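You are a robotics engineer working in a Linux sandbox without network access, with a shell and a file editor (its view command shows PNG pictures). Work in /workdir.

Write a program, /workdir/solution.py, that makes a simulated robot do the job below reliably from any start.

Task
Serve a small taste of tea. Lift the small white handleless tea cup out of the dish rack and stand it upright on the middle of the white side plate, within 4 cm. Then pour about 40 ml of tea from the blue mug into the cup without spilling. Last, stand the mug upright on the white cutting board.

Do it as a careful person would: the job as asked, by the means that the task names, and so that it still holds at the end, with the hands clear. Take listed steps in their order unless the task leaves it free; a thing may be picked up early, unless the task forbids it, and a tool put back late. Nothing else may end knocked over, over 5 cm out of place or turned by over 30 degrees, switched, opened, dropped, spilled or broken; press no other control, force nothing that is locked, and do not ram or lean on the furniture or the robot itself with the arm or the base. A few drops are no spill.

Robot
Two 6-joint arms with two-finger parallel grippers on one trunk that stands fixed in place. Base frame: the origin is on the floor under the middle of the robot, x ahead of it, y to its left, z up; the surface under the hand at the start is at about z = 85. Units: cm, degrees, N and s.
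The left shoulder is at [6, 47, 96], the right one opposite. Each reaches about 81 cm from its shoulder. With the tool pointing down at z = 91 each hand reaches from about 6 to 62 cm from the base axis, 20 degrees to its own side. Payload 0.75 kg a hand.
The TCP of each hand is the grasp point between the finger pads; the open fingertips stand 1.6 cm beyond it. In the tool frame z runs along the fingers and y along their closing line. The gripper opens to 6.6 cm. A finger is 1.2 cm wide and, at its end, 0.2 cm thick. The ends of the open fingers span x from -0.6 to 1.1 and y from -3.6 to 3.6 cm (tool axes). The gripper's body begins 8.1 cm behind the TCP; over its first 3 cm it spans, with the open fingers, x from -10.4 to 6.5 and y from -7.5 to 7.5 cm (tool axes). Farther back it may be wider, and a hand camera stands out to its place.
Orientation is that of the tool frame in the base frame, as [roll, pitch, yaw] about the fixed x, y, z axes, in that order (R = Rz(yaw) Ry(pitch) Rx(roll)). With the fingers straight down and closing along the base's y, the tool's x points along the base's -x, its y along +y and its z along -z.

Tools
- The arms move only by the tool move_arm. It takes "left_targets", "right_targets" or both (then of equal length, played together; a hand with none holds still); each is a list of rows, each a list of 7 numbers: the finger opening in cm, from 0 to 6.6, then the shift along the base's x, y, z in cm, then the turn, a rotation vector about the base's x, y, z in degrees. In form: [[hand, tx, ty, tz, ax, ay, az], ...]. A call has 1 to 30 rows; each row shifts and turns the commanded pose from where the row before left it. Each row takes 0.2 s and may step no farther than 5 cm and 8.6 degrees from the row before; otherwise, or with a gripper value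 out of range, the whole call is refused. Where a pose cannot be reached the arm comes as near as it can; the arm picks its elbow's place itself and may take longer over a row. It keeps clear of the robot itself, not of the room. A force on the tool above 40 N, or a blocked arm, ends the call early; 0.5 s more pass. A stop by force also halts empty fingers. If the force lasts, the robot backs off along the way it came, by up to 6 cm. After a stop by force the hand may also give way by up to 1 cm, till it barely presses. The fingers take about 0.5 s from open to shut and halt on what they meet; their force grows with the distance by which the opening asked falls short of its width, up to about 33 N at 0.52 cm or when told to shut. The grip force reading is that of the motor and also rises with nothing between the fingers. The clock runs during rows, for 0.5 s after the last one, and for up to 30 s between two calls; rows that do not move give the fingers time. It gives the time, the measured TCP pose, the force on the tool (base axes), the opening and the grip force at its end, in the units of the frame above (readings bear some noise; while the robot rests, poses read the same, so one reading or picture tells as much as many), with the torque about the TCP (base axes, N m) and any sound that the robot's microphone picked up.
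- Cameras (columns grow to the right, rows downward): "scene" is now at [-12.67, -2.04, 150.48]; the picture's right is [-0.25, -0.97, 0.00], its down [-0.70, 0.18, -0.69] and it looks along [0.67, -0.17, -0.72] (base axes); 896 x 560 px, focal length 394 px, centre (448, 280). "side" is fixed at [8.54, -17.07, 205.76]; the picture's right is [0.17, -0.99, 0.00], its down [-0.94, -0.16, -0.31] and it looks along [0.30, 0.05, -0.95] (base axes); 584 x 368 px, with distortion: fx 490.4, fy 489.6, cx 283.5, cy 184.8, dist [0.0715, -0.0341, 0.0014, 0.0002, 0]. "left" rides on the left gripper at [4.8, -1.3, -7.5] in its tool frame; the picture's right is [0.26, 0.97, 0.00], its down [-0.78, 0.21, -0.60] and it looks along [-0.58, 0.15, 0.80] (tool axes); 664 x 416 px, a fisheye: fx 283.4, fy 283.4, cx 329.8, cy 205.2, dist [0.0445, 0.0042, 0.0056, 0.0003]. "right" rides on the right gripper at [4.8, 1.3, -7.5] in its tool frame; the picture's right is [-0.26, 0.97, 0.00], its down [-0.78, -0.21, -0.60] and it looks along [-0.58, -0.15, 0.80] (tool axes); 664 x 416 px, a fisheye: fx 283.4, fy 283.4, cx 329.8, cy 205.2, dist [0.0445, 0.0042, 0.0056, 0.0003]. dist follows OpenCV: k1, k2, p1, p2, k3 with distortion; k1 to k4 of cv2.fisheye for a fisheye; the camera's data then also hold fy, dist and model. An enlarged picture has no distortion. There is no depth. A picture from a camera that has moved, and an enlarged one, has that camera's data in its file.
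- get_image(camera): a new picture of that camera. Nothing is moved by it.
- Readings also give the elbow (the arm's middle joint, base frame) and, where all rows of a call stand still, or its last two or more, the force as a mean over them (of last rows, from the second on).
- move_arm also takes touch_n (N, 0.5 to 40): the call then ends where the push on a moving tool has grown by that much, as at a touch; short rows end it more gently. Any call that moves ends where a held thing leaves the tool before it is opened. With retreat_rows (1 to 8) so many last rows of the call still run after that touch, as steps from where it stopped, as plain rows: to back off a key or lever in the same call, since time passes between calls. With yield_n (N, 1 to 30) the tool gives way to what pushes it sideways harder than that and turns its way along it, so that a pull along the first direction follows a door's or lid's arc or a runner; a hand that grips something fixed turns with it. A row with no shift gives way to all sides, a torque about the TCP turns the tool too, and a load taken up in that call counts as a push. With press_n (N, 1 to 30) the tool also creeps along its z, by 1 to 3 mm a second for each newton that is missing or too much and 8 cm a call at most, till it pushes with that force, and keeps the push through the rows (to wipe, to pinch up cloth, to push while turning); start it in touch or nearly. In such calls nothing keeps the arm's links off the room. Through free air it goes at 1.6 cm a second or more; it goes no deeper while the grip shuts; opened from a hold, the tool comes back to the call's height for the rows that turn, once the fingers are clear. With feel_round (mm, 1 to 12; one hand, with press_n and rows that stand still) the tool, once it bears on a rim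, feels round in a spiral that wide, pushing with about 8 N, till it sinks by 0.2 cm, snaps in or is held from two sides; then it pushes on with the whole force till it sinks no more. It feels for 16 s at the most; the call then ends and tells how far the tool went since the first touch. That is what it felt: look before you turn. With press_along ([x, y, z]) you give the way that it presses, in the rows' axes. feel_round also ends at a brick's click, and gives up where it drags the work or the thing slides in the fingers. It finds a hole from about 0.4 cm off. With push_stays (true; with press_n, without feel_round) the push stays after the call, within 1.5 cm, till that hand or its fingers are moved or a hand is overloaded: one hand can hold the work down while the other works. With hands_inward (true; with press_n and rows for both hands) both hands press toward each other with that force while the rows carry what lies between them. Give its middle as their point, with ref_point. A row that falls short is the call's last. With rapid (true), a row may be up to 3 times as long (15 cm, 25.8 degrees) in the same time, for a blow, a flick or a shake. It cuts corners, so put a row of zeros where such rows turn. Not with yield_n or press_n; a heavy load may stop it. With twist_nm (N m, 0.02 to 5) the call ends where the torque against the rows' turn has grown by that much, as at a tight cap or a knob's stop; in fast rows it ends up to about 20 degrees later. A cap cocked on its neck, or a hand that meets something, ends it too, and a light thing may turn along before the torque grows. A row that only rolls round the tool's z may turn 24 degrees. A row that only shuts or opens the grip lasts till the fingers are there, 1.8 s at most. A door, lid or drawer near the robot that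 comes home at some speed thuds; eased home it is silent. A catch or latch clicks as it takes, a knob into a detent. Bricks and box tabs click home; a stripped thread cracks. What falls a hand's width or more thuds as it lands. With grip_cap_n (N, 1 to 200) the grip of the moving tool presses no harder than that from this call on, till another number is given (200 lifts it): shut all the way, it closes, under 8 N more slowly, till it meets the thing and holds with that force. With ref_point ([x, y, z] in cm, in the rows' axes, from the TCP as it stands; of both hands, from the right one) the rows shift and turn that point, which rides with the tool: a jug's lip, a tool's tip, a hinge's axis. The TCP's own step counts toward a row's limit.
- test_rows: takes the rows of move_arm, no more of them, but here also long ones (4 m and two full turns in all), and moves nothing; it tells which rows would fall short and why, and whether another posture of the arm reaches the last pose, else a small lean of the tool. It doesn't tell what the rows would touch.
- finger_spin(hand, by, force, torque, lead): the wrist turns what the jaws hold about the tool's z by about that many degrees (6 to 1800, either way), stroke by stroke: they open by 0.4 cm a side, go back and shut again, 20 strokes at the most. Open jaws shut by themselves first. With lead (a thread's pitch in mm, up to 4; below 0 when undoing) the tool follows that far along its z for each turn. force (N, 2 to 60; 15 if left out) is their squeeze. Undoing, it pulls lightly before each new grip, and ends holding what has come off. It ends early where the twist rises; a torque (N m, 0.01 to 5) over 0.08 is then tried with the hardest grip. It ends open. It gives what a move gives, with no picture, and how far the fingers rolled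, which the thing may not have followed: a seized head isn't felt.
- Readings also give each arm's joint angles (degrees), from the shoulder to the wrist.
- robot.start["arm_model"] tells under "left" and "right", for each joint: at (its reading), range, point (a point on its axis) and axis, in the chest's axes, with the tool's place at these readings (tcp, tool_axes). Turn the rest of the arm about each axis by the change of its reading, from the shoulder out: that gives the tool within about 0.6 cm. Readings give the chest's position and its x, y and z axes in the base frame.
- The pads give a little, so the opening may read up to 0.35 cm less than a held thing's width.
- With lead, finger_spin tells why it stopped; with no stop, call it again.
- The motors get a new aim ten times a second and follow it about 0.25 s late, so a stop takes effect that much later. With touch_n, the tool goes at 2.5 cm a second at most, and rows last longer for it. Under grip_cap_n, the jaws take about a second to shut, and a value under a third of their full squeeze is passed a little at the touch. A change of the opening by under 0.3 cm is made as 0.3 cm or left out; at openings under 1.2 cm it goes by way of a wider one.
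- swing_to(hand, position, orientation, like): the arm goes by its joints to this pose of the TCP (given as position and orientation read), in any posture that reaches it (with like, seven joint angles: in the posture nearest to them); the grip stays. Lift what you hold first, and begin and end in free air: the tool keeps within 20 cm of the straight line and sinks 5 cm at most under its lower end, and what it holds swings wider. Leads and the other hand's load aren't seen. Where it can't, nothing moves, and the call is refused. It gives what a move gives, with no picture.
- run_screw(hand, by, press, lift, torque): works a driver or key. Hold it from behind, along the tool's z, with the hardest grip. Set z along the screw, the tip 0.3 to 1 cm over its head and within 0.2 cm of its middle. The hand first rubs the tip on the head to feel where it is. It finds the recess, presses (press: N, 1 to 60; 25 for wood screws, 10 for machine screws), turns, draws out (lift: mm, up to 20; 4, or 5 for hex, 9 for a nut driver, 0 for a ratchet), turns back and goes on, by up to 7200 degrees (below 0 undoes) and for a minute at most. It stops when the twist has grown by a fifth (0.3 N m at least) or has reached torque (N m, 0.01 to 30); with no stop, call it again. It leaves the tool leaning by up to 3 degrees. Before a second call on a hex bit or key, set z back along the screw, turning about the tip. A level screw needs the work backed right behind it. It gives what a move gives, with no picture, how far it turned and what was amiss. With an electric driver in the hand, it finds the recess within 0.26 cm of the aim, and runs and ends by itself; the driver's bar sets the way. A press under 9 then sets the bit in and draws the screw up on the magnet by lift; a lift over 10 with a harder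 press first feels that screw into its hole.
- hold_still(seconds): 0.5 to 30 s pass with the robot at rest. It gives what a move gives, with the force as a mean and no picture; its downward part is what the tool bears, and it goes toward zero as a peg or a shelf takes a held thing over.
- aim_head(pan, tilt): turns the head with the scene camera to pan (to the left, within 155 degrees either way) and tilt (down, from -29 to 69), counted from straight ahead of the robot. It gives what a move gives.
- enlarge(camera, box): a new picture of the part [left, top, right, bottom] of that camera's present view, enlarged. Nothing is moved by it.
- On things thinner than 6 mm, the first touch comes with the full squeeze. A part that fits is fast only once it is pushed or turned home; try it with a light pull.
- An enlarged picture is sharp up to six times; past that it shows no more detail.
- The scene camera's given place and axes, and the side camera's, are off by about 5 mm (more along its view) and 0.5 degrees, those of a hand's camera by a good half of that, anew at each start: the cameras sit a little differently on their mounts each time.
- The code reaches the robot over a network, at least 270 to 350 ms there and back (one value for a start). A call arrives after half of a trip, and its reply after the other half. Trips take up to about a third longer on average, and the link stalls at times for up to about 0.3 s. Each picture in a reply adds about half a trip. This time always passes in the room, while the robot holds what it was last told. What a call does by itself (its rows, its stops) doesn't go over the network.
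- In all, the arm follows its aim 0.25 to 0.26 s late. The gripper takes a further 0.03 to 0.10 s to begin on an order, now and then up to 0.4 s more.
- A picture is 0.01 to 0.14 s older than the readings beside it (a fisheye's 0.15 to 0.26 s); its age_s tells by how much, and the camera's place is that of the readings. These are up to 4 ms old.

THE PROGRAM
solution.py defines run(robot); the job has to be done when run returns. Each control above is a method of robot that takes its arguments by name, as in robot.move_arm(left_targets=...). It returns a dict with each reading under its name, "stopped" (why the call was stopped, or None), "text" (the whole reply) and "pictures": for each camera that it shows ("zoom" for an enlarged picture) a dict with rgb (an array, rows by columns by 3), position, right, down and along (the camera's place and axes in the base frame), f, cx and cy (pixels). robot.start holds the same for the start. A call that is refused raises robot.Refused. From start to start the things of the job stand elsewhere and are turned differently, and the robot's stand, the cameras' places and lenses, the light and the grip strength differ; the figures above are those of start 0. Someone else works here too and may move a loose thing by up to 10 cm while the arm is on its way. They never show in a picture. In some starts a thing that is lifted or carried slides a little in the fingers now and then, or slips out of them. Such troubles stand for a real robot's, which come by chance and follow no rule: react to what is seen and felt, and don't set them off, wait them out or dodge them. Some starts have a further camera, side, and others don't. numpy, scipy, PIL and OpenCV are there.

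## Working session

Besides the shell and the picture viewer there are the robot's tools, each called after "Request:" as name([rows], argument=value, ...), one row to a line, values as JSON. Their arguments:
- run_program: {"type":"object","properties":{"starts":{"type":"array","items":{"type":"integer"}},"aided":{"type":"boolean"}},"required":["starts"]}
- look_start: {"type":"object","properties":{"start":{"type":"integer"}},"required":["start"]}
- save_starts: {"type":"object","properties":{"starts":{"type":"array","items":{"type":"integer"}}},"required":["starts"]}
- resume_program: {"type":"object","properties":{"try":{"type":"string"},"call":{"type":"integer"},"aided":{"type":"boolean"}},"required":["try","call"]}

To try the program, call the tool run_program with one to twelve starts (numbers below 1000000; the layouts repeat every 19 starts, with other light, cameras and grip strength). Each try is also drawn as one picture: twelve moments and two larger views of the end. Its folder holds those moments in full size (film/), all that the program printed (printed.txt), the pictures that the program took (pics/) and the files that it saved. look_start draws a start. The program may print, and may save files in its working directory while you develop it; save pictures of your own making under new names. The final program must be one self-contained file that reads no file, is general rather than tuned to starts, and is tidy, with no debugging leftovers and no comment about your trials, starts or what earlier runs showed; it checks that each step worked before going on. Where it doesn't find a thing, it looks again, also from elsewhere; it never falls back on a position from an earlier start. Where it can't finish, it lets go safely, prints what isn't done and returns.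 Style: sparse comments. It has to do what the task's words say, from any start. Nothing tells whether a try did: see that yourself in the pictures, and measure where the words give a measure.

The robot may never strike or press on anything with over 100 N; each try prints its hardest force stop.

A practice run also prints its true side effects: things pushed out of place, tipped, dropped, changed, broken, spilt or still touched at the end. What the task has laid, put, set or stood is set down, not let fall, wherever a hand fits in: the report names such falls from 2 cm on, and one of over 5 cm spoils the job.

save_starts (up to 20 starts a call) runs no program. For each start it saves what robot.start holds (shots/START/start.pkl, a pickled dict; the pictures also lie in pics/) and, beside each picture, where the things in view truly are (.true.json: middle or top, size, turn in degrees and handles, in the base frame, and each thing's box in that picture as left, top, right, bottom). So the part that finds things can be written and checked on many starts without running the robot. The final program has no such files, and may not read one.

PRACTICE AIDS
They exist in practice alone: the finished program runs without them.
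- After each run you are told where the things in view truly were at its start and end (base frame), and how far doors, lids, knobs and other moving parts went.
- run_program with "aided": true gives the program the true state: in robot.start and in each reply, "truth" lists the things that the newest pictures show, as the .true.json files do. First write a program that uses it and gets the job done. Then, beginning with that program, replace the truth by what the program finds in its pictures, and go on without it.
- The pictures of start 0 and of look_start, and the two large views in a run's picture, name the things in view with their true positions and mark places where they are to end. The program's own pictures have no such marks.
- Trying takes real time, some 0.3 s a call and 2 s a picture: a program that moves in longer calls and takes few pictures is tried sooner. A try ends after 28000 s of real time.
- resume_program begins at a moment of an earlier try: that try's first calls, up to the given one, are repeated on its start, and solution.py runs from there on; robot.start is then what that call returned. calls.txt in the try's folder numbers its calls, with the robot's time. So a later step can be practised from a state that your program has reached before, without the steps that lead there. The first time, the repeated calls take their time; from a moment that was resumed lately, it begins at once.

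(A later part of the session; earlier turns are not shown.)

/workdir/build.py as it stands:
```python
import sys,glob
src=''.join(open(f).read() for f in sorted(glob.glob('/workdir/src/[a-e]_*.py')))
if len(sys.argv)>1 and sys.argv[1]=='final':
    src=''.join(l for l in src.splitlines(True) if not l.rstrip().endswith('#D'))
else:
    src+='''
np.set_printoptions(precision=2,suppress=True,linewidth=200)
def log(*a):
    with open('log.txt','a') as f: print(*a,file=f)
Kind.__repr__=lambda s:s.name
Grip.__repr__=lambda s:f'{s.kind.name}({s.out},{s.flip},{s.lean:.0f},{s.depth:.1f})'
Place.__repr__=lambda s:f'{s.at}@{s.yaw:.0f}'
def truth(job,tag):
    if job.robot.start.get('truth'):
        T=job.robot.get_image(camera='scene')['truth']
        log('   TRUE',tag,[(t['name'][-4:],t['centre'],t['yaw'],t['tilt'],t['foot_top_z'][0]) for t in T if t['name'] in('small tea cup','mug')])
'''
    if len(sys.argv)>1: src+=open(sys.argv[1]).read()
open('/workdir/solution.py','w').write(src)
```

Request:
run_program(starts=[1012,1022,1023,1024,1025,1026,1027,1028,1029,1030,1031,1032], aided=false)

```text
start 1012: the program ran to its end; ended at 388 s after 239 calls; force stops 0; side effects: none; picture: runs/045_start1012/film.png
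truly, at the start (base frame, cm): small tea cup middle [58.0, -2.8, 93.2], turned -90.0 degrees; side plate top [34.7, 20.8, 85.6], turned 79.0 degrees; mug middle [36.2, -3.8, 89.7], turned -47.0 degrees; board top [38.0, -40.1, 86.1], turned -108.0 degrees; beaded rice bowl middle [62.1, -11.3, 123.6], turned -60.0 degrees; dish rack middle [63.0, 0.8, 106.0], turned -90.0 degrees; beaded rice bowl middle [60.3, -12.8, 92.8], turned -90.0 degrees; plastic board middle [38.0, -40.1, 85.5], turned -108.0 degrees; side plate middle [34.7, 20.8, 86.0], turned 79.0 degrees; cream soup bowl middle [60.2, 6.5, 97.8], turned -90.0 degrees; cream soup bowl middle [60.2, 6.4, 96.4], turned -90.0 degrees; cream soup bowl middle [60.2, 6.5, 95.1], turned -90.0 degrees
truly, at the end (base frame, cm): small tea cup middle [34.9, 21.5, 89.1], turned -19.0 degrees; side plate top [34.7, 20.8, 85.6], turned 79.0 degrees; mug middle [39.7, -39.3, 90.8], turned 38.0 degrees; board top [38.0, -40.1, 86.1], turned -108.0 degrees; plastic board middle [38.0, -40.1, 85.5], turned -108.0 degrees; side plate middle [34.7, 20.8, 86.0], turned 79.0 degrees
truly, parts that move: rice cooker heat dial turns from 210 (shut) to 0 (open) degrees: 210 at the start, 210 to 210 on the way, 210 at the end; left store cupboard door turns from 0 (shut) to 108 (open) degrees: 0 at the start, 0 to 0 on the way, 0 at the end
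Done: about 37 ml in the cup.

start 1022: the program ran to its end; ended at 647 s after 405 calls; force stops 0; side effects: none; picture: runs/045_start1022/film.png
truly, at the start (base frame, cm): small tea cup middle [58.0, 2.2, 93.2], turned -90.0 degrees; side plate top [36.7, 22.1, 85.6], turned 9.0 degrees; mug middle [39.5, -6.3, 89.7], turned 179.0 degrees; board top [39.8, -36.2, 86.1], turned 37.0 degrees; beaded rice bowl middle [62.1, -6.3, 123.6], turned -60.0 degrees; plastic board middle [39.8, -36.2, 85.5], turned 37.0 degrees; beaded rice bowl middle [60.3, -7.8, 92.8], turned -90.0 degrees; side plate middle [36.7, 22.1, 86.0], turned 9.0 degrees; dish rack middle [63.0, 5.8, 106.0], turned -90.0 degrees
truly, at the end (base frame, cm): small tea cup middle [36.7, 22.0, 89.1], turned -37.0 degrees; side plate top [36.7, 22.1, 85.6], turned 9.0 degrees; mug middle [39.6, -39.4, 90.8], turned -102.0 degrees; board top [39.8, -36.2, 86.1], turned 37.0 degrees; plastic board middle [39.8, -36.2, 85.5], turned 37.0 degrees; side plate middle [36.7, 22.1, 86.0], turned 9.0 degrees; scrubbing brush middle [63.0, -47.7, 89.2], turned -90.0 degrees
truly, parts that move: rice cooker heat dial turns from 210 (shut) to 0 (open) degrees: 210 at the start, 210 to 210 on the way, 210 at the end; left store cupboard door turns from 0 (shut) to 108 (open) degrees: 0 at the start, 0 to 0 on the way, 0 at the end
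Setback: the cup is not where it was
Setback: the mug has slid in the fingers
Done: about 39 ml in the cup.

start 1023: the program ran to its end; ended at 332 s after 203 calls; force stops 0; side effects: none; picture: runs/045_start1023/film.png
truly, at the start (base frame, cm): small tea cup middle [58.0, -2.8, 93.2], turned -90.0 degrees; side plate top [36.2, 11.1, 85.6], turned -3.0 degrees; mug middle [33.0, -6.9, 89.7], turned 178.0 degrees; board top [37.4, -34.0, 86.1], turned -4.0 degrees; beaded rice bowl middle [62.1, -11.3, 123.6], turned -60.0 degrees; plastic board middle [37.4, -34.0, 85.5], turned -4.0 degrees; dish rack middle [63.0, 0.7, 106.0], turned -90.0 degrees; side plate middle [36.2, 11.1, 86.0], turned -3.0 degrees; beaded rice bowl middle [60.3, -12.8, 92.8], turned -90.0 degrees; cream soup bowl middle [60.2, 6.5, 97.8], turned -90.0 degrees
truly, at the end (base frame, cm): small tea cup middle [35.9, 10.3, 89.1], turned -40.0 degrees; side plate top [36.2, 11.1, 85.6], turned -3.0 degrees; mug middle [35.3, -33.4, 90.8], turned 150.0 degrees; board top [37.4, -34.0, 86.1], turned -4.0 degrees; plastic board middle [37.4, -34.0, 85.5], turned -4.0 degrees; scrubbing brush middle [63.0, -52.7, 89.2], turned -90.0 degrees
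truly, parts that move: rice cooker heat dial turns from 210 (shut) to 0 (open) degrees: 210 at the start, 210 to 210 on the way, 210 at the end; left store cupboard door turns from 0 (shut) to 108 (open) degrees: 0 at the start, 0 to 0 on the way, 0 at the end
Done: about 41 ml in the cup.

start 1024: the program ran to its end; ended at 403 s after 250 calls; force stops 0; side effects: none; picture: runs/045_start1024/film.png
truly, at the start (base frame, cm): small tea cup middle [58.0, -2.8, 93.2], turned -90.0 degrees; side plate top [39.0, 25.2, 85.6], turned 172.0 degrees; mug middle [39.5, -11.9, 89.7], turned 60.0 degrees; board top [40.1, -36.5, 86.1], turned -18.0 degrees; beaded rice bowl middle [62.1, -11.3, 123.6], turned -60.0 degrees; plastic board middle [40.1, -36.5, 85.5], turned -18.0 degrees; side plate middle [39.0, 25.2, 86.0], turned 172.0 degrees; beaded rice bowl middle [60.3, -12.8, 92.8], turned -90.0 degrees; dish rack middle [63.0, 0.7, 106.0], turned -90.0 degrees; cream soup bowl middle [60.2, 6.5, 97.8], turned -90.0 degrees
truly, at the end (base frame, cm): small tea cup middle [38.7, 25.8, 89.1], turned -54.0 degrees; side plate top [39.0, 25.2, 85.6], turned 172.0 degrees; mug middle [41.0, -35.2, 90.8], turned 48.0 degrees; plastic board middle [40.1, -36.5, 85.5], turned -18.0 degrees; side plate middle [39.0, 25.2, 86.0], turned 172.0 degrees; scrubbing brush middle [63.0, -52.7, 89.2], turned -90.0 degrees
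truly, parts that move: rice cooker heat dial turns from 210 (shut) to 0 (open) degrees: 210 at the start, 210 to 210 on the way, 210 at the end; left store cupboard door turns from 0 (shut) to 108 (open) degrees: 0 at the start, 0 to 0 on the way, 0 at the end
Done: about 39 ml in the cup.

start 1025: the program ran to its end; ended at 447 s after 281 calls; force stops 0; side effects: none; picture: runs/045_start1025/film.png
truly, at the start (base frame, cm): small tea cup middle [58.0, -2.8, 93.2], turned -90.0 degrees; side plate top [38.0, 14.0, 85.6], turned -168.0 degrees; mug middle [41.7, -6.7, 89.7], turned 56.0 degrees; board top [43.5, -39.4, 86.1], turned 76.0 degrees; beaded rice bowl middle [62.1, -11.3, 123.6], turned -60.0 degrees; dish rack middle [63.0, 0.8, 106.0], turned -90.0 degrees; beaded rice bowl middle [60.3, -12.8, 92.8], turned -90.0 degrees; plastic board middle [43.5, -39.4, 85.5], turned 76.0 degrees; cream soup bowl middle [60.2, 6.5, 97.8], turned -90.0 degrees; cream soup bowl middle [60.2, 6.4, 96.4], turned -90.0 degrees; cream soup bowl middle [60.2, 6.5, 95.1], turned -90.0 degrees
truly, at the end (base frame, cm): small tea cup middle [38.1, 15.3, 89.1], turned -2.0 degrees; side plate top [38.0, 14.0, 85.6], turned -168.0 degrees; mug middle [44.0, -38.1, 90.8], turned 58.0 degrees; board top [43.5, -39.4, 86.1], turned 76.0 degrees; plastic board middle [43.5, -39.4, 85.5], turned 76.0 degrees; scrubbing brush middle [63.0, -52.7, 89.2], turned -90.0 degrees
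truly, parts that move: rice cooker heat dial turns from 210 (shut) to 0 (open) degrees: 210 at the start, 210 to 210 on the way, 210 at the end; left store cupboard door turns from 0 (shut) to 108 (open) degrees: 0 at the start, 0 to 0 on the way, 0 at the end
Setback: the mug has slid in the fingers
Done: about 41 ml in the cup.

start 1026: the program ran to its end; ended at 315 s after 197 calls; force stops 0; side effects: none; picture: runs/045_start1026/film.png
truly, at the start (base frame, cm): small tea cup middle [58.0, -7.8, 93.2], turned -90.0 degrees; side plate top [35.0, 9.1, 85.6], turned 176.0 degrees; mug middle [32.2, -12.5, 89.7], turned 132.0 degrees; board top [38.1, -39.7, 86.1], turned -94.0 degrees; beaded rice bowl middle [62.1, -16.3, 123.6], turned -60.0 degrees; plastic board middle [38.1, -39.7, 85.5], turned -94.0 degrees; beaded rice bowl middle [60.3, -17.8, 92.8], turned -90.0 degrees; dish rack middle [63.0, -4.3, 106.0], turned -90.0 degrees
truly, at the end (base frame, cm): small tea cup middle [35.4, 8.5, 89.1], turned -24.0 degrees; side plate top [35.0, 9.1, 85.6], turned 176.0 degrees; mug middle [37.0, -37.9, 90.8], turned 124.0 degrees; board top [38.1, -39.7, 86.1], turned -94.0 degrees; plastic board middle [38.1, -39.7, 85.5], turned -94.0 degrees
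truly, parts that move: rice cooker heat dial turns from 210 (shut) to 0 (open) degrees: 210 at the start, 210 to 210 on the way, 210 at the end; left store cupboard door turns from 0 (shut) to 108 (open) degrees: 0 at the start, 0 to 0 on the way, 0 at the end
Done: about 38 ml in the cup.

start 1027: the program ran to its end; ended at 332 s after 211 calls; force stops 0; side effects: none; picture: runs/045_start1027/film.png
truly, at the start (base frame, cm): small tea cup middle [58.0, -2.8, 93.2], turned -90.0 degrees; side plate top [37.9, 15.4, 85.6], turned 179.0 degrees; mug middle [38.6, -3.5, 89.7], turned 166.0 degrees; board top [37.0, -31.0, 86.1], turned -90.0 degrees; beaded rice bowl middle [62.1, -11.3, 123.6], turned -60.0 degrees; plastic board middle [37.0, -31.0, 85.5], turned -90.0 degrees; beaded rice bowl middle [60.3, -12.8, 92.8], turned -90.0 degrees; dish rack middle [63.0, 0.7, 106.0], turned -90.0 degrees
truly, at the end (base frame, cm): small tea cup middle [38.3, 14.0, 89.1], turned -38.0 degrees; side plate top [37.9, 15.4, 85.6], turned 179.0 degrees; mug middle [36.3, -32.8, 90.8], turned -86.0 degrees; board top [37.0, -31.0, 86.1], turned -90.0 degrees; plastic board middle [37.0, -31.0, 85.5], turned -90.0 degrees; scrubbing brush middle [63.0, -52.7, 89.2], turned -90.0 degrees
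truly, parts that move: rice cooker heat dial turns from 210 (shut) to 0 (open) degrees: 210 at the start, 210 to 210 on the way, 210 at the end
Done: about 42 ml in the cup.

start 1028: the program ran to its end; ended at 339 s after 201 calls; force stops 0; side effects: none; picture: runs/045_start1028/film.png
truly, at the start (base frame, cm): small tea cup middle [58.0, -7.8, 93.2], turned -90.0 degrees; side plate top [37.8, 11.8, 85.6], turned 86.0 degrees; mug middle [40.0, -22.4, 89.7], turned 88.0 degrees; board top [40.5, -45.6, 86.1], turned 4.0 degrees; beaded rice bowl middle [62.1, -16.3, 123.6], turned -60.0 degrees; plastic board middle [40.5, -45.6, 85.5], turned 4.0 degrees; beaded rice bowl middle [60.3, -17.8, 92.8], turned -90.0 degrees; dish rack middle [63.0, -4.3, 106.0], turned -90.0 degrees
truly, at the end (base frame, cm): small tea cup middle [37.4, 11.7, 89.1], turned -47.0 degrees; side plate top [37.8, 11.8, 85.6], turned 86.0 degrees; mug middle [39.8, -44.3, 90.8], turned 115.0 degrees; board top [40.5, -45.6, 86.1], turned 4.0 degrees; plastic board middle [40.5, -45.6, 85.5], turned 4.0 degrees
truly, parts that move: rice cooker heat dial turns from 210 (shut) to 0 (open) degrees: 210 at the start, 210 to 210 on the way, 210 at the end; left store cupboard door turns from 0 (shut) to 108 (open) degrees: 0 at the start, 0 to 0 on the way, 0 at the end
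Done: about 38 ml in the cup.

start 1029: the program ran to its end; ended at 342 s after 210 calls; force stops 0; side effects: none; picture: runs/045_start1029/film.png
truly, at the start (base frame, cm): small tea cup middle [58.0, -7.8, 93.2], turned -90.0 degrees; side plate top [36.0, 11.3, 85.6], turned 24.0 degrees; mug middle [44.3, -10.0, 89.7], turned 76.0 degrees; board top [41.6, -43.6, 86.1], turned -82.0 degrees; beaded rice bowl middle [62.1, -16.3, 123.6], turned -60.0 degrees; dish rack middle [63.0, -4.3, 106.0], turned -90.0 degrees; plastic board middle [41.6, -43.6, 85.5], turned -82.0 degrees; beaded rice bowl middle [60.3, -17.8, 92.8], turned -90.0 degrees
truly, at the end (base frame, cm): small tea cup middle [35.7, 11.2, 89.1], turned -44.0 degrees; side plate top [36.0, 11.3, 85.6], turned 24.0 degrees; mug middle [42.5, -45.3, 90.8], turned -54.0 degrees; board top [41.6, -43.6, 86.1], turned -82.0 degrees; plastic board middle [41.6, -43.6, 85.5], turned -82.0 degrees
truly, parts that move: rice cooker heat dial turns from 210 (shut) to 0 (open) degrees: 210 at the start, 210 to 210 on the way, 210 at the end; left store cupboard door turns from 0 (shut) to 108 (open) degrees: 0 at the start, 0 to 0 on the way, 0 at the end
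Done: about 37 ml in the cup.

start 1030: the program ran to its end; ended at 348 s after 222 calls; force stops 0; side effects: none; picture: runs/045_start1030/film.png
truly, at the start (base frame, cm): small tea cup middle [58.0, -2.8, 93.2], turned -90.0 degrees; side plate top [35.9, 23.6, 85.6], turned 71.0 degrees; mug middle [33.6, -1.6, 89.7], turned -42.0 degrees; board top [40.5, -36.7, 86.1], turned -3.0 degrees; beaded rice bowl middle [62.1, -11.3, 123.6], turned -60.0 degrees; side plate middle [35.9, 23.6, 86.0], turned 71.0 degrees; dish rack middle [63.0, 0.7, 106.0], turned -90.0 degrees; beaded rice bowl middle [60.3, -12.8, 92.8], turned -90.0 degrees; plastic board middle [40.5, -36.7, 85.5], turned -3.0 degrees; cream soup bowl middle [60.2, 6.5, 97.8], turned -90.0 degrees; cream soup bowl middle [60.2, 6.4, 96.4], turned -90.0 degrees
truly, at the end (base frame, cm): small tea cup middle [35.0, 23.3, 89.1], turned -78.0 degrees; side plate top [35.9, 23.6, 85.6], turned 72.0 degrees; mug middle [42.2, -36.6, 90.8], turned 32.0 degrees; board top [40.5, -36.7, 86.1], turned -3.0 degrees; plastic board middle [40.5, -36.7, 85.5], turned -3.0 degrees; side plate middle [35.9, 23.6, 86.0], turned 72.0 degrees
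truly, parts that move: rice cooker heat dial turns from 210 (shut) to 0 (open) degrees: 210 at the start, 210 to 210 on the way, 210 at the end; left store cupboard door turns from 0 (shut) to 108 (open) degrees: 0 at the start, 0 to 0 on the way, 0 at the end
Done: about 43 ml in the cup.

start 1031: the program ran to its end; ended at 401 s after 253 calls; force stops 0; side effects: none; picture: runs/045_start1031/film.png
truly, at the start (base frame, cm): small tea cup middle [58.0, -2.8, 93.2], turned -90.0 degrees; side plate top [34.7, 20.8, 85.6], turned 79.0 degrees; mug middle [36.2, -3.8, 89.7], turned -47.0 degrees; board top [38.0, -40.1, 86.1], turned -108.0 degrees; beaded rice bowl middle [62.1, -11.3, 123.6], turned -60.0 degrees; dish rack middle [63.0, 0.8, 106.0], turned -90.0 degrees; side plate middle [34.7, 20.8, 86.0], turned 79.0 degrees; beaded rice bowl middle [60.3, -12.8, 92.8], turned -90.0 degrees; cream soup bowl middle [60.2, 6.5, 97.8], turned -90.0 degrees; plastic board middle [38.0, -40.1, 85.5], turned -108.0 degrees; cream soup bowl middle [60.2, 6.4, 96.4], turned -90.0 degrees
truly, at the end (base frame, cm): small tea cup middle [34.5, 21.0, 89.1], turned -42.0 degrees; side plate top [34.7, 20.8, 85.6], turned 79.0 degrees; mug middle [39.8, -39.4, 90.8], turned 37.0 degrees; board top [38.0, -40.1, 86.1], turned -108.0 degrees; plastic board middle [38.0, -40.1, 85.5], turned -108.0 degrees; side plate middle [34.7, 20.8, 86.0], turned 79.0 degrees; scrubbing brush middle [63.0, -52.7, 89.2], turned -90.0 degrees
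truly, parts that move: rice cooker heat dial turns from 210 (shut) to 0 (open) degrees: 210 at the start, 210 to 210 on the way, 210 at the end; left store cupboard door turns from 0 (shut) to 108 (open) degrees: 0 at the start, 0 to 0 on the way, 0 at the end
Setback: the cup has slid in the fingers
Setback: the cup is not where it was
Done: about 38 ml in the cup.

start 1032: the program ran to its end; ended at 315 s after 198 calls; force stops 0; side effects: none; picture: runs/045_start1032/film.png
truly, at the start (base frame, cm): small tea cup middle [58.0, -2.8, 93.2], turned -90.0 degrees; side plate top [35.9, 15.2, 85.6], turned 17.0 degrees; mug middle [41.8, -7.1, 89.7], turned -91.0 degrees; board top [41.0, -42.2, 86.1], turned 105.0 degrees; beaded rice bowl middle [62.1, -11.3, 123.6], turned -60.0 degrees; dish rack middle [63.0, 0.8, 106.0], turned -90.0 degrees; beaded rice bowl middle [60.3, -12.8, 92.8], turned -90.0 degrees; side plate middle [35.9, 15.2, 86.0], turned 17.0 degrees
truly, at the end (base frame, cm): small tea cup middle [36.0, 14.5, 89.1], turned -59.0 degrees; side plate top [35.9, 15.2, 85.6], turned 17.0 degrees; mug middle [40.3, -40.0, 90.8], turned 115.0 degrees; board top [41.0, -42.2, 86.1], turned 105.0 degrees; plastic board middle [41.0, -42.2, 85.5], turned 105.0 degrees; side plate middle [35.9, 15.2, 86.0], turned 17.0 degrees; scrubbing brush middle [63.0, -52.7, 89.2], turned -90.0 degrees
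truly, parts that move: rice cooker heat dial turns from 210 (shut) to 0 (open) degrees: 210 at the start, 210 to 210 on the way, 210 at the end; left store cupboard door turns from 0 (shut) to 108 (open) degrees: 0 at the start, 0 to 0 on the way, 0 at the end
Done: about 39 ml in the cup.
```

```bash
cd /workdir && python3 build.py final && wc -l solution.py && awk 'length>120' solution.py | wc -l; grep -n "log(\|truth\|#D\|open(" solution.py | grep -v np.log; python3 -c "import solution; print('ok')"; cp solution.py solution_final_a.py
```

```text
1256 solution.py
0
ok
```

```bash
cd /workdir && sed -n 1,520p solution.py
```

```text
"""Serve a taste of tea: cup from the rack onto the plate, 40 ml from the mug, mug onto the board."""
from contextlib import suppress
from dataclasses import dataclass, replace

import cv2
import numpy as np
from scipy.optimize import brentq, least_squares
from scipy.spatial.transform import Rotation

norm = np.linalg.norm
UP = np.array([0.0, 0.0, 1.0])

COUNTER, COUNTER_FRONT = 85.0, 24.5
SERVING = 40.0
LIFT = 3.5
THINGS = 'plate', 'board', 'rack', 'mug', 'cup'
PLATE_RADIUS, PLATE_WELL, PLATE_RIM = 10.0, 0.6, 2.0
BOARD_HALF, BOARD_THICK = np.array([15.0, 9.5]), 1.1
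RACK_HALF, RACK_DEPTH, RACK_SHELF, RACK_RAIL, RACK_TIER = 21.3, 22.0, 4.7, 11.3, 35.0


class Setback(Exception):
    """A step did not work; look again and retry."""


class Overload(Setback):
    """A move was stopped by force."""


@dataclass(frozen=True)
class Kind:
    name: str
    radius: float
    inner: float
    height: float
    depth: float
    pinch: float  # how far below the rim an upright hand grips the wall
    edges: tuple  # circles of the rim as (radius, +1 if it is darker outside, else -1)


CUP = Kind('cup', 3.1, 2.8, 7.0, 6.6, 3.2, ((3.1, 1), (2.8, -1)))
MUG = Kind('mug', 3.9, 3.5, 9.5, 9.1, 3.8, ((3.82, 1),))
HANDLE = np.array([[4.6, 0, -2.0], [6.0, 0, -2.0], [7.0, 0, -3.2], [7.2, 0, -4.6], [6.7, 0, -6.1],
                   [5.7, 0, -7.1], [4.5, 0, -7.4]])


@dataclass
class Place:
    """Where a thing is; for a vessel, the middle of its rim and the way its handle points."""
    at: np.ndarray
    yaw: float = 0.0


# ---------------------------------------------------------------- geometry

def unit(v):
    return np.asarray(v, float) / norm(v)


def wrap(angle):
    return (angle + 180) % 360 - 180


def heading(angle):
    a = np.radians(angle)
    return np.stack([np.cos(a), np.sin(a), 0 * a], -1)


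def bearing(v):
    return np.degrees(np.arctan2(v[1], v[0]))


def apart(a, b):
    return norm((np.asarray(a) - b)[..., :2], axis=-1)


def rot_y(angle):
    c, s = np.cos(np.radians(angle)), np.sin(np.radians(angle))
    return np.array([[c, 0, s], [0, 1, 0], [-s, 0, c]])


def rot_z(angle):
    c, s = np.cos(np.radians(angle)), np.sin(np.radians(angle))
    return np.array([[c, -s, 0], [s, c, 0], [0, 0, 1]])


def rotation(vector):
    return cv2.Rodrigues(np.radians(np.asarray(vector, float)))[0]


def rotvec(matrix):
    return Rotation.from_matrix(matrix).as_rotvec(degrees=True)


def angle_between(a, b):
    return np.degrees(np.arctan2(norm(np.cross(a, b)), a @ b))


def align(a, b):
    """The least rotation that takes direction a to direction b."""
    axis = np.cross(a, b)
    return rotation(axis / (norm(axis) + 1e-12) * angle_between(a, b))


def across(n):
    a = unit(np.cross(n, [0.13, 0.99, 0.05] if abs(n[1]) < 0.9 else UP))
    return a, np.cross(n, a)


def ring(centre, normal, radius, count):
    a, b = across(normal)
    t = np.arange(count)[:, None] * 2 * np.pi / count
    return centre + radius * (np.cos(t) * a + np.sin(t) * b)


def grid(xs, ys, z):
    return np.stack(np.meshgrid(xs, ys, [z], indexing='ij'), -1)[:, :, 0]


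# ---------------------------------------------------------------- pictures

def project(pic, points):
    d = np.asarray(points, float) - pic['position']
    x, y, z = (d @ np.asarray(pic[axis]) for axis in ('right', 'down', 'along'))
    if pic.get('model') == 'fisheye':
        r = np.hypot(x, y) + 1e-9
        t = np.arctan2(r, z)
        scale = t * np.polyval([*pic['dist'][::-1], 1], t * t) / r
    else:
        scale = 1 / z
    return np.stack([pic['cx'] + pic['f'] * x * scale, pic['cy'] + pic.get('fy', pic['f']) * y * scale], -1)


def sample(image, uv):
    flat = uv.reshape(-1, 2).astype(np.float32)
    padded = np.concatenate([flat, np.zeros((-len(flat) % 1024, 2), np.float32)]).reshape(-1, 1024, 2)
    out = cv2.remap(image, padded, None, cv2.INTER_LINEAR, borderMode=cv2.BORDER_REPLICATE)
    return out.reshape(-1, *image.shape[2:])[:len(flat)].reshape(*uv.shape[:-1], *image.shape[2:])


def whiteness(pic):
    return np.log(pic['rgb'].min(2).astype(np.float32) + 25)


def warmth(pic):
    rgb = pic['rgb'].astype(np.float32) + 25
    return np.log(rgb[..., 0] / rgb[..., 2])


def blueness(pic):
    r, g, b = np.moveaxis(pic['rgb'].astype(np.float32) + 12, 2, 0)
    return np.clip((np.log(b / r) - 0.45) / 0.3, 0, 1) * np.clip(np.log(b / g) / 0.2, 0, 1)


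def slopes(image, sigma):
    """Gradient, scaled so that a step gives its own height."""
    smooth = cv2.GaussianBlur(image, (0, 0), sigma)
    return np.dstack([cv2.Sobel(smooth, cv2.CV_32F, *order) for order in ((1, 0), (0, 1))]) * sigma * 2.5 / 8


def edge_parts(slope, normal):
    """The fall in brightness along the normal, and the slope across it."""
    gx, gy, nx, ny = slope[..., 0], slope[..., 1], normal[..., 0], normal[..., 1]
    return -(gx * nx + gy * ny), np.abs(gx * ny - gy * nx)


def edge_score(slope, normal, full):
    fall, cross = edge_parts(slope, normal)
    return np.clip((fall - 1.5 * cross) / full, 0, 1)


def search_outline(pic, centre, span, shapes, step, blur, full):
    """Slide level outlines (points, normals) about centre; gives the best score, place and shape index."""
    pad = int(max(np.abs(points).max() for points, _ in shapes) / step) + 2
    nx, ny = (int(s / step) for s in span)
    plane = centre + grid(np.arange(-nx - pad, nx + pad + 1) * step, np.arange(-ny - pad, ny + pad + 1) * step, 0)
    slope = slopes(sample(whiteness(pic), project(pic, plane)), blur / step)[..., ::-1]
    found = []
    for index, (points, normals) in enumerate(shapes):
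        total = 0
        for (i, j), normal in zip(np.round(points[:, :2] / step).astype(int) + pad, normals.astype(np.float32)):
            total = total + edge_score(slope[i:i + 2 * nx + 1, j:j + 2 * ny + 1], normal, full)
        i, j = np.unravel_index(total.argmax(), total.shape)
        found.append((total[i, j] / len(points), plane[i + pad, j + pad], index))
    return max(found, key=lambda f: f[0])


def circles(edges):
    out = heading(np.arange(0, 360, 9.0))
    return np.vstack([r * out for r, _ in edges]), np.vstack([sign * out for _, sign in edges])


def find_plate(pic):
    score, at, _ = search_outline(pic, np.array([42, 0, COUNTER + PLATE_RIM]), (18, 50),
                                  [circles([(PLATE_RADIUS, 1)])], 0.25, 0.4, 0.5)
    return score, Place(at)


def find_board(pic):
    along = np.linspace(-0.8, 0.8, 9)
    points = [[s, t, 0] for s in (-1, 1) for t in along[::2]] + [[t, s, 0] for s in (-1, 1) for t in along]
    points, normals = np.array(points) * [*BOARD_HALF, 0], np.trunc(points)
    yaws = np.arange(0, 180, 5.0)
    shapes = [(points @ rot_z(yaw).T, normals @ rot_z(yaw).T) for yaw in yaws]
    score, at, index = search_outline(pic, np.array([42, -10, COUNTER + BOARD_THICK]), (18, 55),
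                                      shapes, 0.5, 0.6, 0.8)
    return score, Place(at, yaws[index])


def find_rack(pic):
    """The rack's front: two pale legs and a rail over the dark counter. Gives the middle between its feet."""
    leg = RACK_HALF - 1.3
    legs = [[0, s * leg, z] for s in (-1, 1) for z in (0.8, 2.5, 4.5)]
    rail = [[0, y, z] for y in np.linspace(-16, 16, 3) for z in (8.6, 10.2)]
    beside = [[0, s * leg + d, z] for s in (-1, 1) for d in (-2.8, 2.8) for z in (0.8, 2.5)]
    under = [[0, y, 6.6] for y in np.linspace(-16, 16, 5)] + [[0, s * leg, -1.2] for s in (-1, 1)]
    bright = cv2.GaussianBlur(whiteness(pic), (0, 0), 1.5)
    places = grid(np.arange(42, 62, 0.25), np.arange(-20, 20, 0.25), COUNTER).reshape(-1, 3)
    pale, dark = (sample(bright, project(pic, places[:, None] + part)) for part in (legs + rail, beside + under))
    usual = np.median(pale, 1, keepdims=True)
    score = np.minimum(pale, usual).mean(1) - np.minimum(dark, usual).mean(1)
    return score.max(), Place(places[score.argmax()])


def find_mug(pic):
    """A blue wall under a mouth that is not blue."""
    places = grid(np.arange(25, 58, 0.5), np.arange(-62, 45, 0.5), COUNTER + MUG.height).reshape(-1, 3)
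    facing = np.degrees(np.arctan2(*(pic['position'] - places)[:, 1::-1].T))
    side = places[:, None] + 3.7 * heading(facing[:, None] + np.linspace(-70, 70, 5))
    wall = np.concatenate([side - UP * drop for drop in (1.2, 4.5, 8)], 1)
    mouth = places[:, None] + 3.2 * heading(np.arange(0, 360, 45.0))
    blue = cv2.GaussianBlur(blueness(pic), (0, 0), 1.5)
    score = sample(blue, project(pic, wall)).mean(1) - sample(blue, project(pic, mouth)).mean(1)
    return score.max(), Place(places[score.argmax()])


def find_handle(pic, rim):
    """The yaw at which a handle best explains the blue outside the mug's body."""
    body = np.zeros(pic['rgb'].shape[:2], np.uint8)
    ends = np.vstack([ring(rim - UP * drop, UP, MUG.radius + 0.15, 48) for drop in (0, MUG.height)])
    cv2.fillConvexPoly(body, cv2.convexHull(project(pic, ends).astype(np.int32)), 1)
    gain = (blueness(pic) - 0.4) * (1 - body)
    width = int(1.1 * pic['f'] / norm(rim - pic['position']))

    def score(yaw):
        line = project(pic, rim + HANDLE @ rot_z(yaw).T).astype(np.int32)
        return gain[cv2.polylines(np.zeros_like(body), [line], False, 1, width) > 0].sum()
    return max(np.arange(-180, 180, 4.0), key=score)


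def outline(pic, centre, normal, radius, count):
    uv = project(pic, ring(centre, normal, radius, count))
    tangent = np.roll(uv, -1, 0) - np.roll(uv, 1, 0)
    out = np.c_[tangent[:, 1], -tangent[:, 0]]
    out /= norm(out, axis=1, keepdims=True) + 1e-9
    return uv, out * np.sign(np.sum(out * (uv - uv.mean(0))))


def fit_rim(pic, image, centre, normal, edges, span, depth, tilt, full=0.08):
    """Fit a rim's circles; span, depth and tilt say how far it may be off across the view, along it and in angle.

    Gives its centre, its normal and the share of it that lies on edges, leaving out overexposed parts.
    """
    view, distance = unit(centre - pic['position']), norm(centre - pic['position'])
    sideways = np.array(across(view))
    pixels = (project(pic, centre + 0.1 * sideways) - project(pic, centre)) * 10
    per_cm = norm(pixels[0])

    steps = np.arange(-span, span + 1e-6, 0.12)
    shifts = grid(steps, steps, 0).reshape(-1, 3)[:, :2]
    shifts = shifts[norm(shifts, axis=1) <= span]
    slope = slopes(image, max(1.0, 0.09 * per_cm))
    layers = int(depth / distance / 0.03)
    starts = []
    for farther in np.arange(-layers, layers + 1) * 0.03:
        middle, score = centre + view * distance * farther, 0
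        for radius, sign in edges:
            uv, out = outline(pic, middle, normal, radius, 48)
            score = score + edge_score(sample(slope, uv + (shifts @ pixels)[:, None]), sign * out, full).mean(1)
        starts.append((score.max(), middle + shifts[score.argmax()] @ sideways * (1 + farther)))
    x = np.r_[max(starts, key=lambda s: s[0])[1], 0, 0]

    leans = np.array(across(normal))

    def pose(x):
        return x[:3], unit(normal + np.radians(x[3:]) @ leans)

    def misses(x):
        return np.concatenate([((project(pic, ring(*pose(x), r, 120)) - uv) * out).sum(1) for r, uv, out in marks])

    def residuals(x):
        e = misses(x) / max(0.7, 0.2 * reach * per_cm)
        return np.r_[np.sqrt(weights * np.log1p(e * e)) * np.sign(e), 2 * x[3:] / tilt,
                     2 * (x[:3] - centre) @ view / depth]

    slope = slopes(image, max(1.0, 0.035 * per_cm))
    for reach in (0.3, 0.2, 0.12, 0.08):
        s = np.linspace(-1, 1, 25) * max(2.0, reach * per_cm)
        marks, weights = [], np.zeros(0)
        for radius, sign in edges:
            uv, out = outline(pic, *pose(x), radius, 120)
            fall, cross = edge_parts(sample(slope, uv[:, None] + s[:, None] * out[:, None]), sign * out[:, None])
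            inner = fall[:, 1:-1]
            peak = (inner >= fall[:, 2:]) & (inner >= fall[:, :-2]) & (inner > 1.5 * cross[:, 1:-1])
            merit = peak * np.minimum(inner / full, 2) * np.exp(-0.7 * (s[1:-1] / s[-1]) ** 2)
            k = merit.argmax(1) + 1
            lo, mid, hi = (fall[np.arange(120), k + d] for d in (-1, 0, 1))
            offset = s[k] + (s[1] - s[0]) * np.clip(0.5 * (lo - hi) / np.minimum(lo - 2 * mid + hi, -1e-9), -0.5, 0.5)
            inside = ((uv > 2) & (uv < np.array(image.shape[::-1]) - 3)).all(1)
            marks.append((radius, uv + offset[:, None] * out, out))
            weights = np.r_[weights, np.minimum(merit.max(1), 1) * (merit.max(1) > 0.25) * inside]
        x = least_squares(residuals, x, method='lm', max_nfev=60).x
    matched = (weights > 0) & (np.abs(misses(x)) < max(1.0, 0.04 * per_cm))
    darkest = cv2.erode(pic['rgb'].min(2), np.ones((5, 5), np.uint8))
    burnt_out = sample(darkest, np.vstack([uv for _, uv, _ in marks])) > 245
    return *pose(x), float(matched.mean() / max(1 - burnt_out.mean(), 0.5))


def fit_vessel(pic, kind, centre, normal, span, depth, tilt):
    image, full = (warmth(pic) + whiteness(pic) / 2, 0.3) if kind is MUG else (whiteness(pic), 0.08)
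    return fit_rim(pic, image, centre, normal, kind.edges, span, depth, tilt, full)


def read_tea(pic, kind, rim):
    """Millilitres in a standing vessel from where its far wall turns brown, and whether that line is in sight.

    Without the line it gives the most that could lie hidden.
    """
    step, eye = 0.03, pic['position']
    depths = np.arange(1.0, kind.depth, step)
    wall = rim + kind.inner * heading(bearing(rim - eye) + np.linspace(-25, 25, 41)) - depths[:, None, None] * UP
    through = eye + (wall - eye) * (rim[2] - eye[2]) / (wall[..., 2:] - eye[2])
    uv = project(pic, wall)
    visible = (apart(through, rim) < kind.inner - 0.12) & (sample(blueness(pic), uv) < 0.05)
    colours, rows = sample(pic['rgb'].astype(np.float32), uv), np.flatnonzero(visible.sum(1) >= 8)
    if not len(rows):
        raise Setback(f'no view into the {kind.name}')
    medians = np.log([np.median(colours[i, visible[i]], 0) + 5 for i in rows])
    red, _, blue = (np.interp(np.arange(rows[-1] + 1), rows, channel) for channel in medians.T)

    def shifted(profile, cm):
        return profile[np.clip(np.arange(len(profile)) + round(cm / step), 0, len(profile) - 1)]
    brown = red - blue
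    above = np.median([shifted(brown, -cm) for cm in np.arange(0.25, 0.9, 0.06)], 0)
    below = np.mean([shifted(brown, cm) for cm in np.arange(0.09, 0.25, step)], 0)
    bare = np.maximum(above, np.median(brown[:len(brown) * 2 // 3]))
    darker = shifted(blue, -0.4) - shifted(blue, -0.05)
    tea = (brown - bare > 0.1) & (below - bare > 0.15) & (darker > 0.19)
    tea &= depths[:len(tea)] > kind.depth - 5  # the mug has a stain ring higher up
    depth = depths[tea.argmax()] - 0.1 if tea.any() else depths[len(brown) - 1] - 0.3
    return np.pi * kind.inner ** 2 * (kind.depth - depth), bool(tea.any())


# ---------------------------------------------------------------- pouring

READY_TILT, SWING_ROWS, HOLD_ROWS = 60.0, 7, 2


def lip_height(tilt):
    """Above the middle of the cup's rim, so that the mug's wall clears that rim."""
    return 1.5 + CUP.radius / np.tan(np.radians(tilt))


def dose_tilts(start, peak, per_row=1):
    """One brisk tip and return: a slow trickle would cling to the mug's wall."""
    u = np.arange(1, SWING_ROWS * per_row + 1) / (SWING_ROWS * per_row)
    rise = u - np.sin(2 * np.pi * u) / (2 * np.pi)
    return start + (peak - start) * np.r_[rise, np.ones(HOLD_ROWS * per_row), 1 - rise]


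def dose_volume(tea, peak):
    """Millilitres that one dose takes from a mug with this much tea, as flow over a weir."""
    r, heads, left = MUG.inner, np.linspace(0, 2.5, 26), tea
    stations = (np.arange(24) + 0.5) * MUG.depth / 24
    for tilt in np.radians(79 + 1.2 * (dose_tilts(READY_TILT, peak, 4) - 79)):
        wet = np.clip((heads[:, None] + stations * np.cos(tilt)) / np.sin(tilt), 0, 2 * r)
        held = (r * r * np.arccos(1 - wet / r) - (r - wet) * np.sqrt(wet * (2 * r - wet))).mean(1) * MUG.depth
        left -= 0.05 * 104 * np.interp(left, held, heads) ** 2.25
    return tea - left


def dose_peak(tea, amount):
    most = 90.0
    if dose_volume(tea, most) <= amount:
        return most
    if dose_volume(tea, READY_TILT) >= amount:
        return READY_TILT
    return brentq(lambda peak: dose_volume(tea, peak) - amount, READY_TILT, most, xtol=0.02)


# ---------------------------------------------------------------- arms

class Arm:
    # Shoulder to wrist; near full stretch the joints' friction reads as a large force.
    REACH, COMFORT = 58.0, 56.8

    def __init__(self, robot, side):
        self.robot, self.side, self.reading = robot, side, robot.start
        model = robot.start['arm_model'][side]
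        points, turn = np.array(model['point']), np.sign(model['axis'][0][2])
        self.signs = np.array([turn, 1, 1, turn, 1, turn])
        self.limits = np.delete(model['range'], 2, 0)
        self.shoulder = points[1] + robot.start['chest position']
        self.lengths = [norm(b - a) for a, b in
                        ((points[1], points[3]), (points[3], points[5]), (points[5], np.array(model['tcp'])))]
        upper = points[3] - points[1]
        self.bend = np.degrees(np.arctan2(upper @ heading(turn * model['at'][0]), upper[2])) - model['at'][1]
        self.hand = 1 if side == 'left' else -1
        self.opening, self.holds = 6.6, None
        self.offset = np.zeros(3)  # this arm's frame minus the head camera's
        self.leaning = np.zeros(6)  # which way each joint last moved against its friction

    @property
    def joints(self):
        return np.delete(self.reading[self.side + '_joint angles'], 2) * self.signs

    @property
    def position(self):
        return np.array(self.reading[self.side + '_position'], float)

    @property
    def axes(self):
        return Rotation.from_euler('xyz', self.reading[self.side + '_orientation'], degrees=True).as_matrix()

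    @property
    def gap(self):
        return self.reading[self.side + '_opening']

    def forward(self, q):
        base = rot_z(q[0])
        fore = base @ rot_y(q[1] + q[2])
        axes = fore @ rot_z(q[3]) @ rot_y(q[4]) @ rot_z(q[5])
        links = np.c_[(base @ rot_y(q[1] + self.bend))[:, 2], fore[:, 2], axes[:, 2]]
        return self.shoulder + links @ self.lengths, axes

    def stretch(self, position, axes):
        return norm(position - self.lengths[2] * axes[:, 2] - self.shoulder)

    def inverse(self, position, axes, near=np.array([0, 0, 0, 0, 45.0, 0])):
        a, b, c = self.lengths
        wrist = position - c * axes[:, 2] - self.shoulder
        cosine = (wrist @ wrist - a * a - b * b) / (2 * a * b)
        if cosine > 1:
            return None
        elbow = np.arccos(cosine)
        lean = np.arctan2(norm(wrist[:2]), wrist[2]) - np.arctan2(b * np.sin(elbow), a + b * cosine)
        q1, q2, q3 = bearing(wrist), np.degrees(lean) - self.bend, np.degrees(elbow) + self.bend
        m = (rot_z(q1) @ rot_y(q2 + q3)).T @ axes
        q4, q5, q6 = bearing(m[:, 2]), np.degrees(np.arccos(np.clip(m[2, 2], -1, 1))), bearing([-m[2, 0], m[2, 1]])
        ways = near + wrap(np.array([[q1, q2, q3, q4, q5, q6], [q1, q2, q3, q4 + 180, -q5, q6 + 180]]) - near)
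        q = ways[np.abs(ways - near).sum(1).argmin()]
        return q if np.all((q > self.limits[:, 0] + 3) & (q < self.limits[:, 1] - 3)) else None

    def ease(self, position, axes, pivot, limit):
        """Tip the hand about a point of it toward the shoulder, as far as needed to stay in reach."""
        centre = position + axes @ pivot
        wrist, home = position - self.lengths[2] * axes[:, 2] - centre, self.shoulder - centre
        cosine = (wrist @ wrist + home @ home - limit ** 2) / (2 * norm(wrist) * norm(home))
        excess = angle_between(wrist, home) - np.degrees(np.arccos(np.clip(cosine, -1, 1)))
        if excess <= 0:
            return position, axes
        tip = rotation(unit(np.cross(wrist, home)) * min(excess, 25))
        return centre + tip @ (position - centre), tip @ axes

    def leg(self, q, start, end, pivot, pace, limit, long_way):
        change = end[1] @ start[1].T
        twist = bearing([change[0, 0] + change[1, 1], change[1, 0] - change[0, 1]])
        swing = rotvec(change @ rot_z(-twist))
        twist -= long_way * np.copysign(360, twist)
        a, b = (position + axes @ pivot for position, axes in (start, end))
        count = int(max(norm(b - a) / pace, np.hypot(twist, norm(swing)) / (2 + 1.6 * pace))) + 1
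        qs, spare = [q], max(0, self.stretch(*self.forward(q)) - limit)
        for t in np.arange(1, count + 1) / count:
            axes = rotation(swing * t) @ rot_z(twist * t) @ start[1]
            q = self.inverse(*self.ease(a + (b - a) * t - axes @ pivot, axes, pivot, limit + spare * (1 - t)), q)
            if q is None or np.abs(q - qs[-1]).max() > 30:
                return None
            qs.append(q)
        return qs[1:]

    def route(self, poses, pace, pivot=np.zeros(3), q=None, limit=COMFORT):
        """Joint angles along straight lines through the poses, pace cm apart; None if the arm can't follow."""
        qs = [self.joints if q is None else q]
        for start, end in zip([self.forward(qs[0]), *poses], poses):
            leg = (self.leg(qs[-1], start, end, pivot, pace, limit, False)
                   or self.leg(qs[-1], start, end, pivot, pace, limit, True))
            if not leg:
                return None
            qs += leg
        return qs[1:]

    def send(self, rows):
        rows = [[self.opening, *map(float, row)] for row in rows]
        for i in range(0, len(rows), 30):
            self.reading = self.robot.move_arm(**{self.side + '_targets': rows[i:i + 30]})
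            if why := self.reading['stopped']:
                self.leaning[:] = 0
                raise (Overload if 'force' in why else Setback)(f'the {self.side} arm {why}')

    def trace(self, poses):
        """Shift the command by the steps between these poses."""
        rows = []
        for (p0, r0), (p1, r1) in zip(poses, poses[1:]):
            row = np.r_[p1 - p0, rotvec(r1 @ r0.T)]
            count = int(max(norm(row[:3]) / 4.9, norm(row[3:]) / 8.5)) + 1
            rows += [row / count] * count
        self.send(rows + [np.zeros(6)])

    def command(self, q):
        """The pose to ask for so that the joints, with their sag and friction, rest at q."""
        out = abs(self.lengths[:2] @ np.sin(np.radians([q[1] + self.bend, q[1] + q[2]]))) / 60
        friction = np.array([0.15, 0.25 + 1.05 * out, 0.4, 0.15, 0.2, 0.15])
        return self.forward(q + friction * self.leaning - out * np.array([0, 1.2, 1.2, 0, 0, 0]))

    def drive(self, qs, slowness):
        last, anchor = self.joints, self.joints
        poses = [self.command(last)]
        for goal in qs:
            elbow_step = np.interp(self.stretch(*self.forward(goal)), (50, 58), (8, 2))
            for q in np.linspace(last, goal, slowness * (int(abs(goal[2] - last[2]) / elbow_step) + 1) + 1)[1:]:
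```

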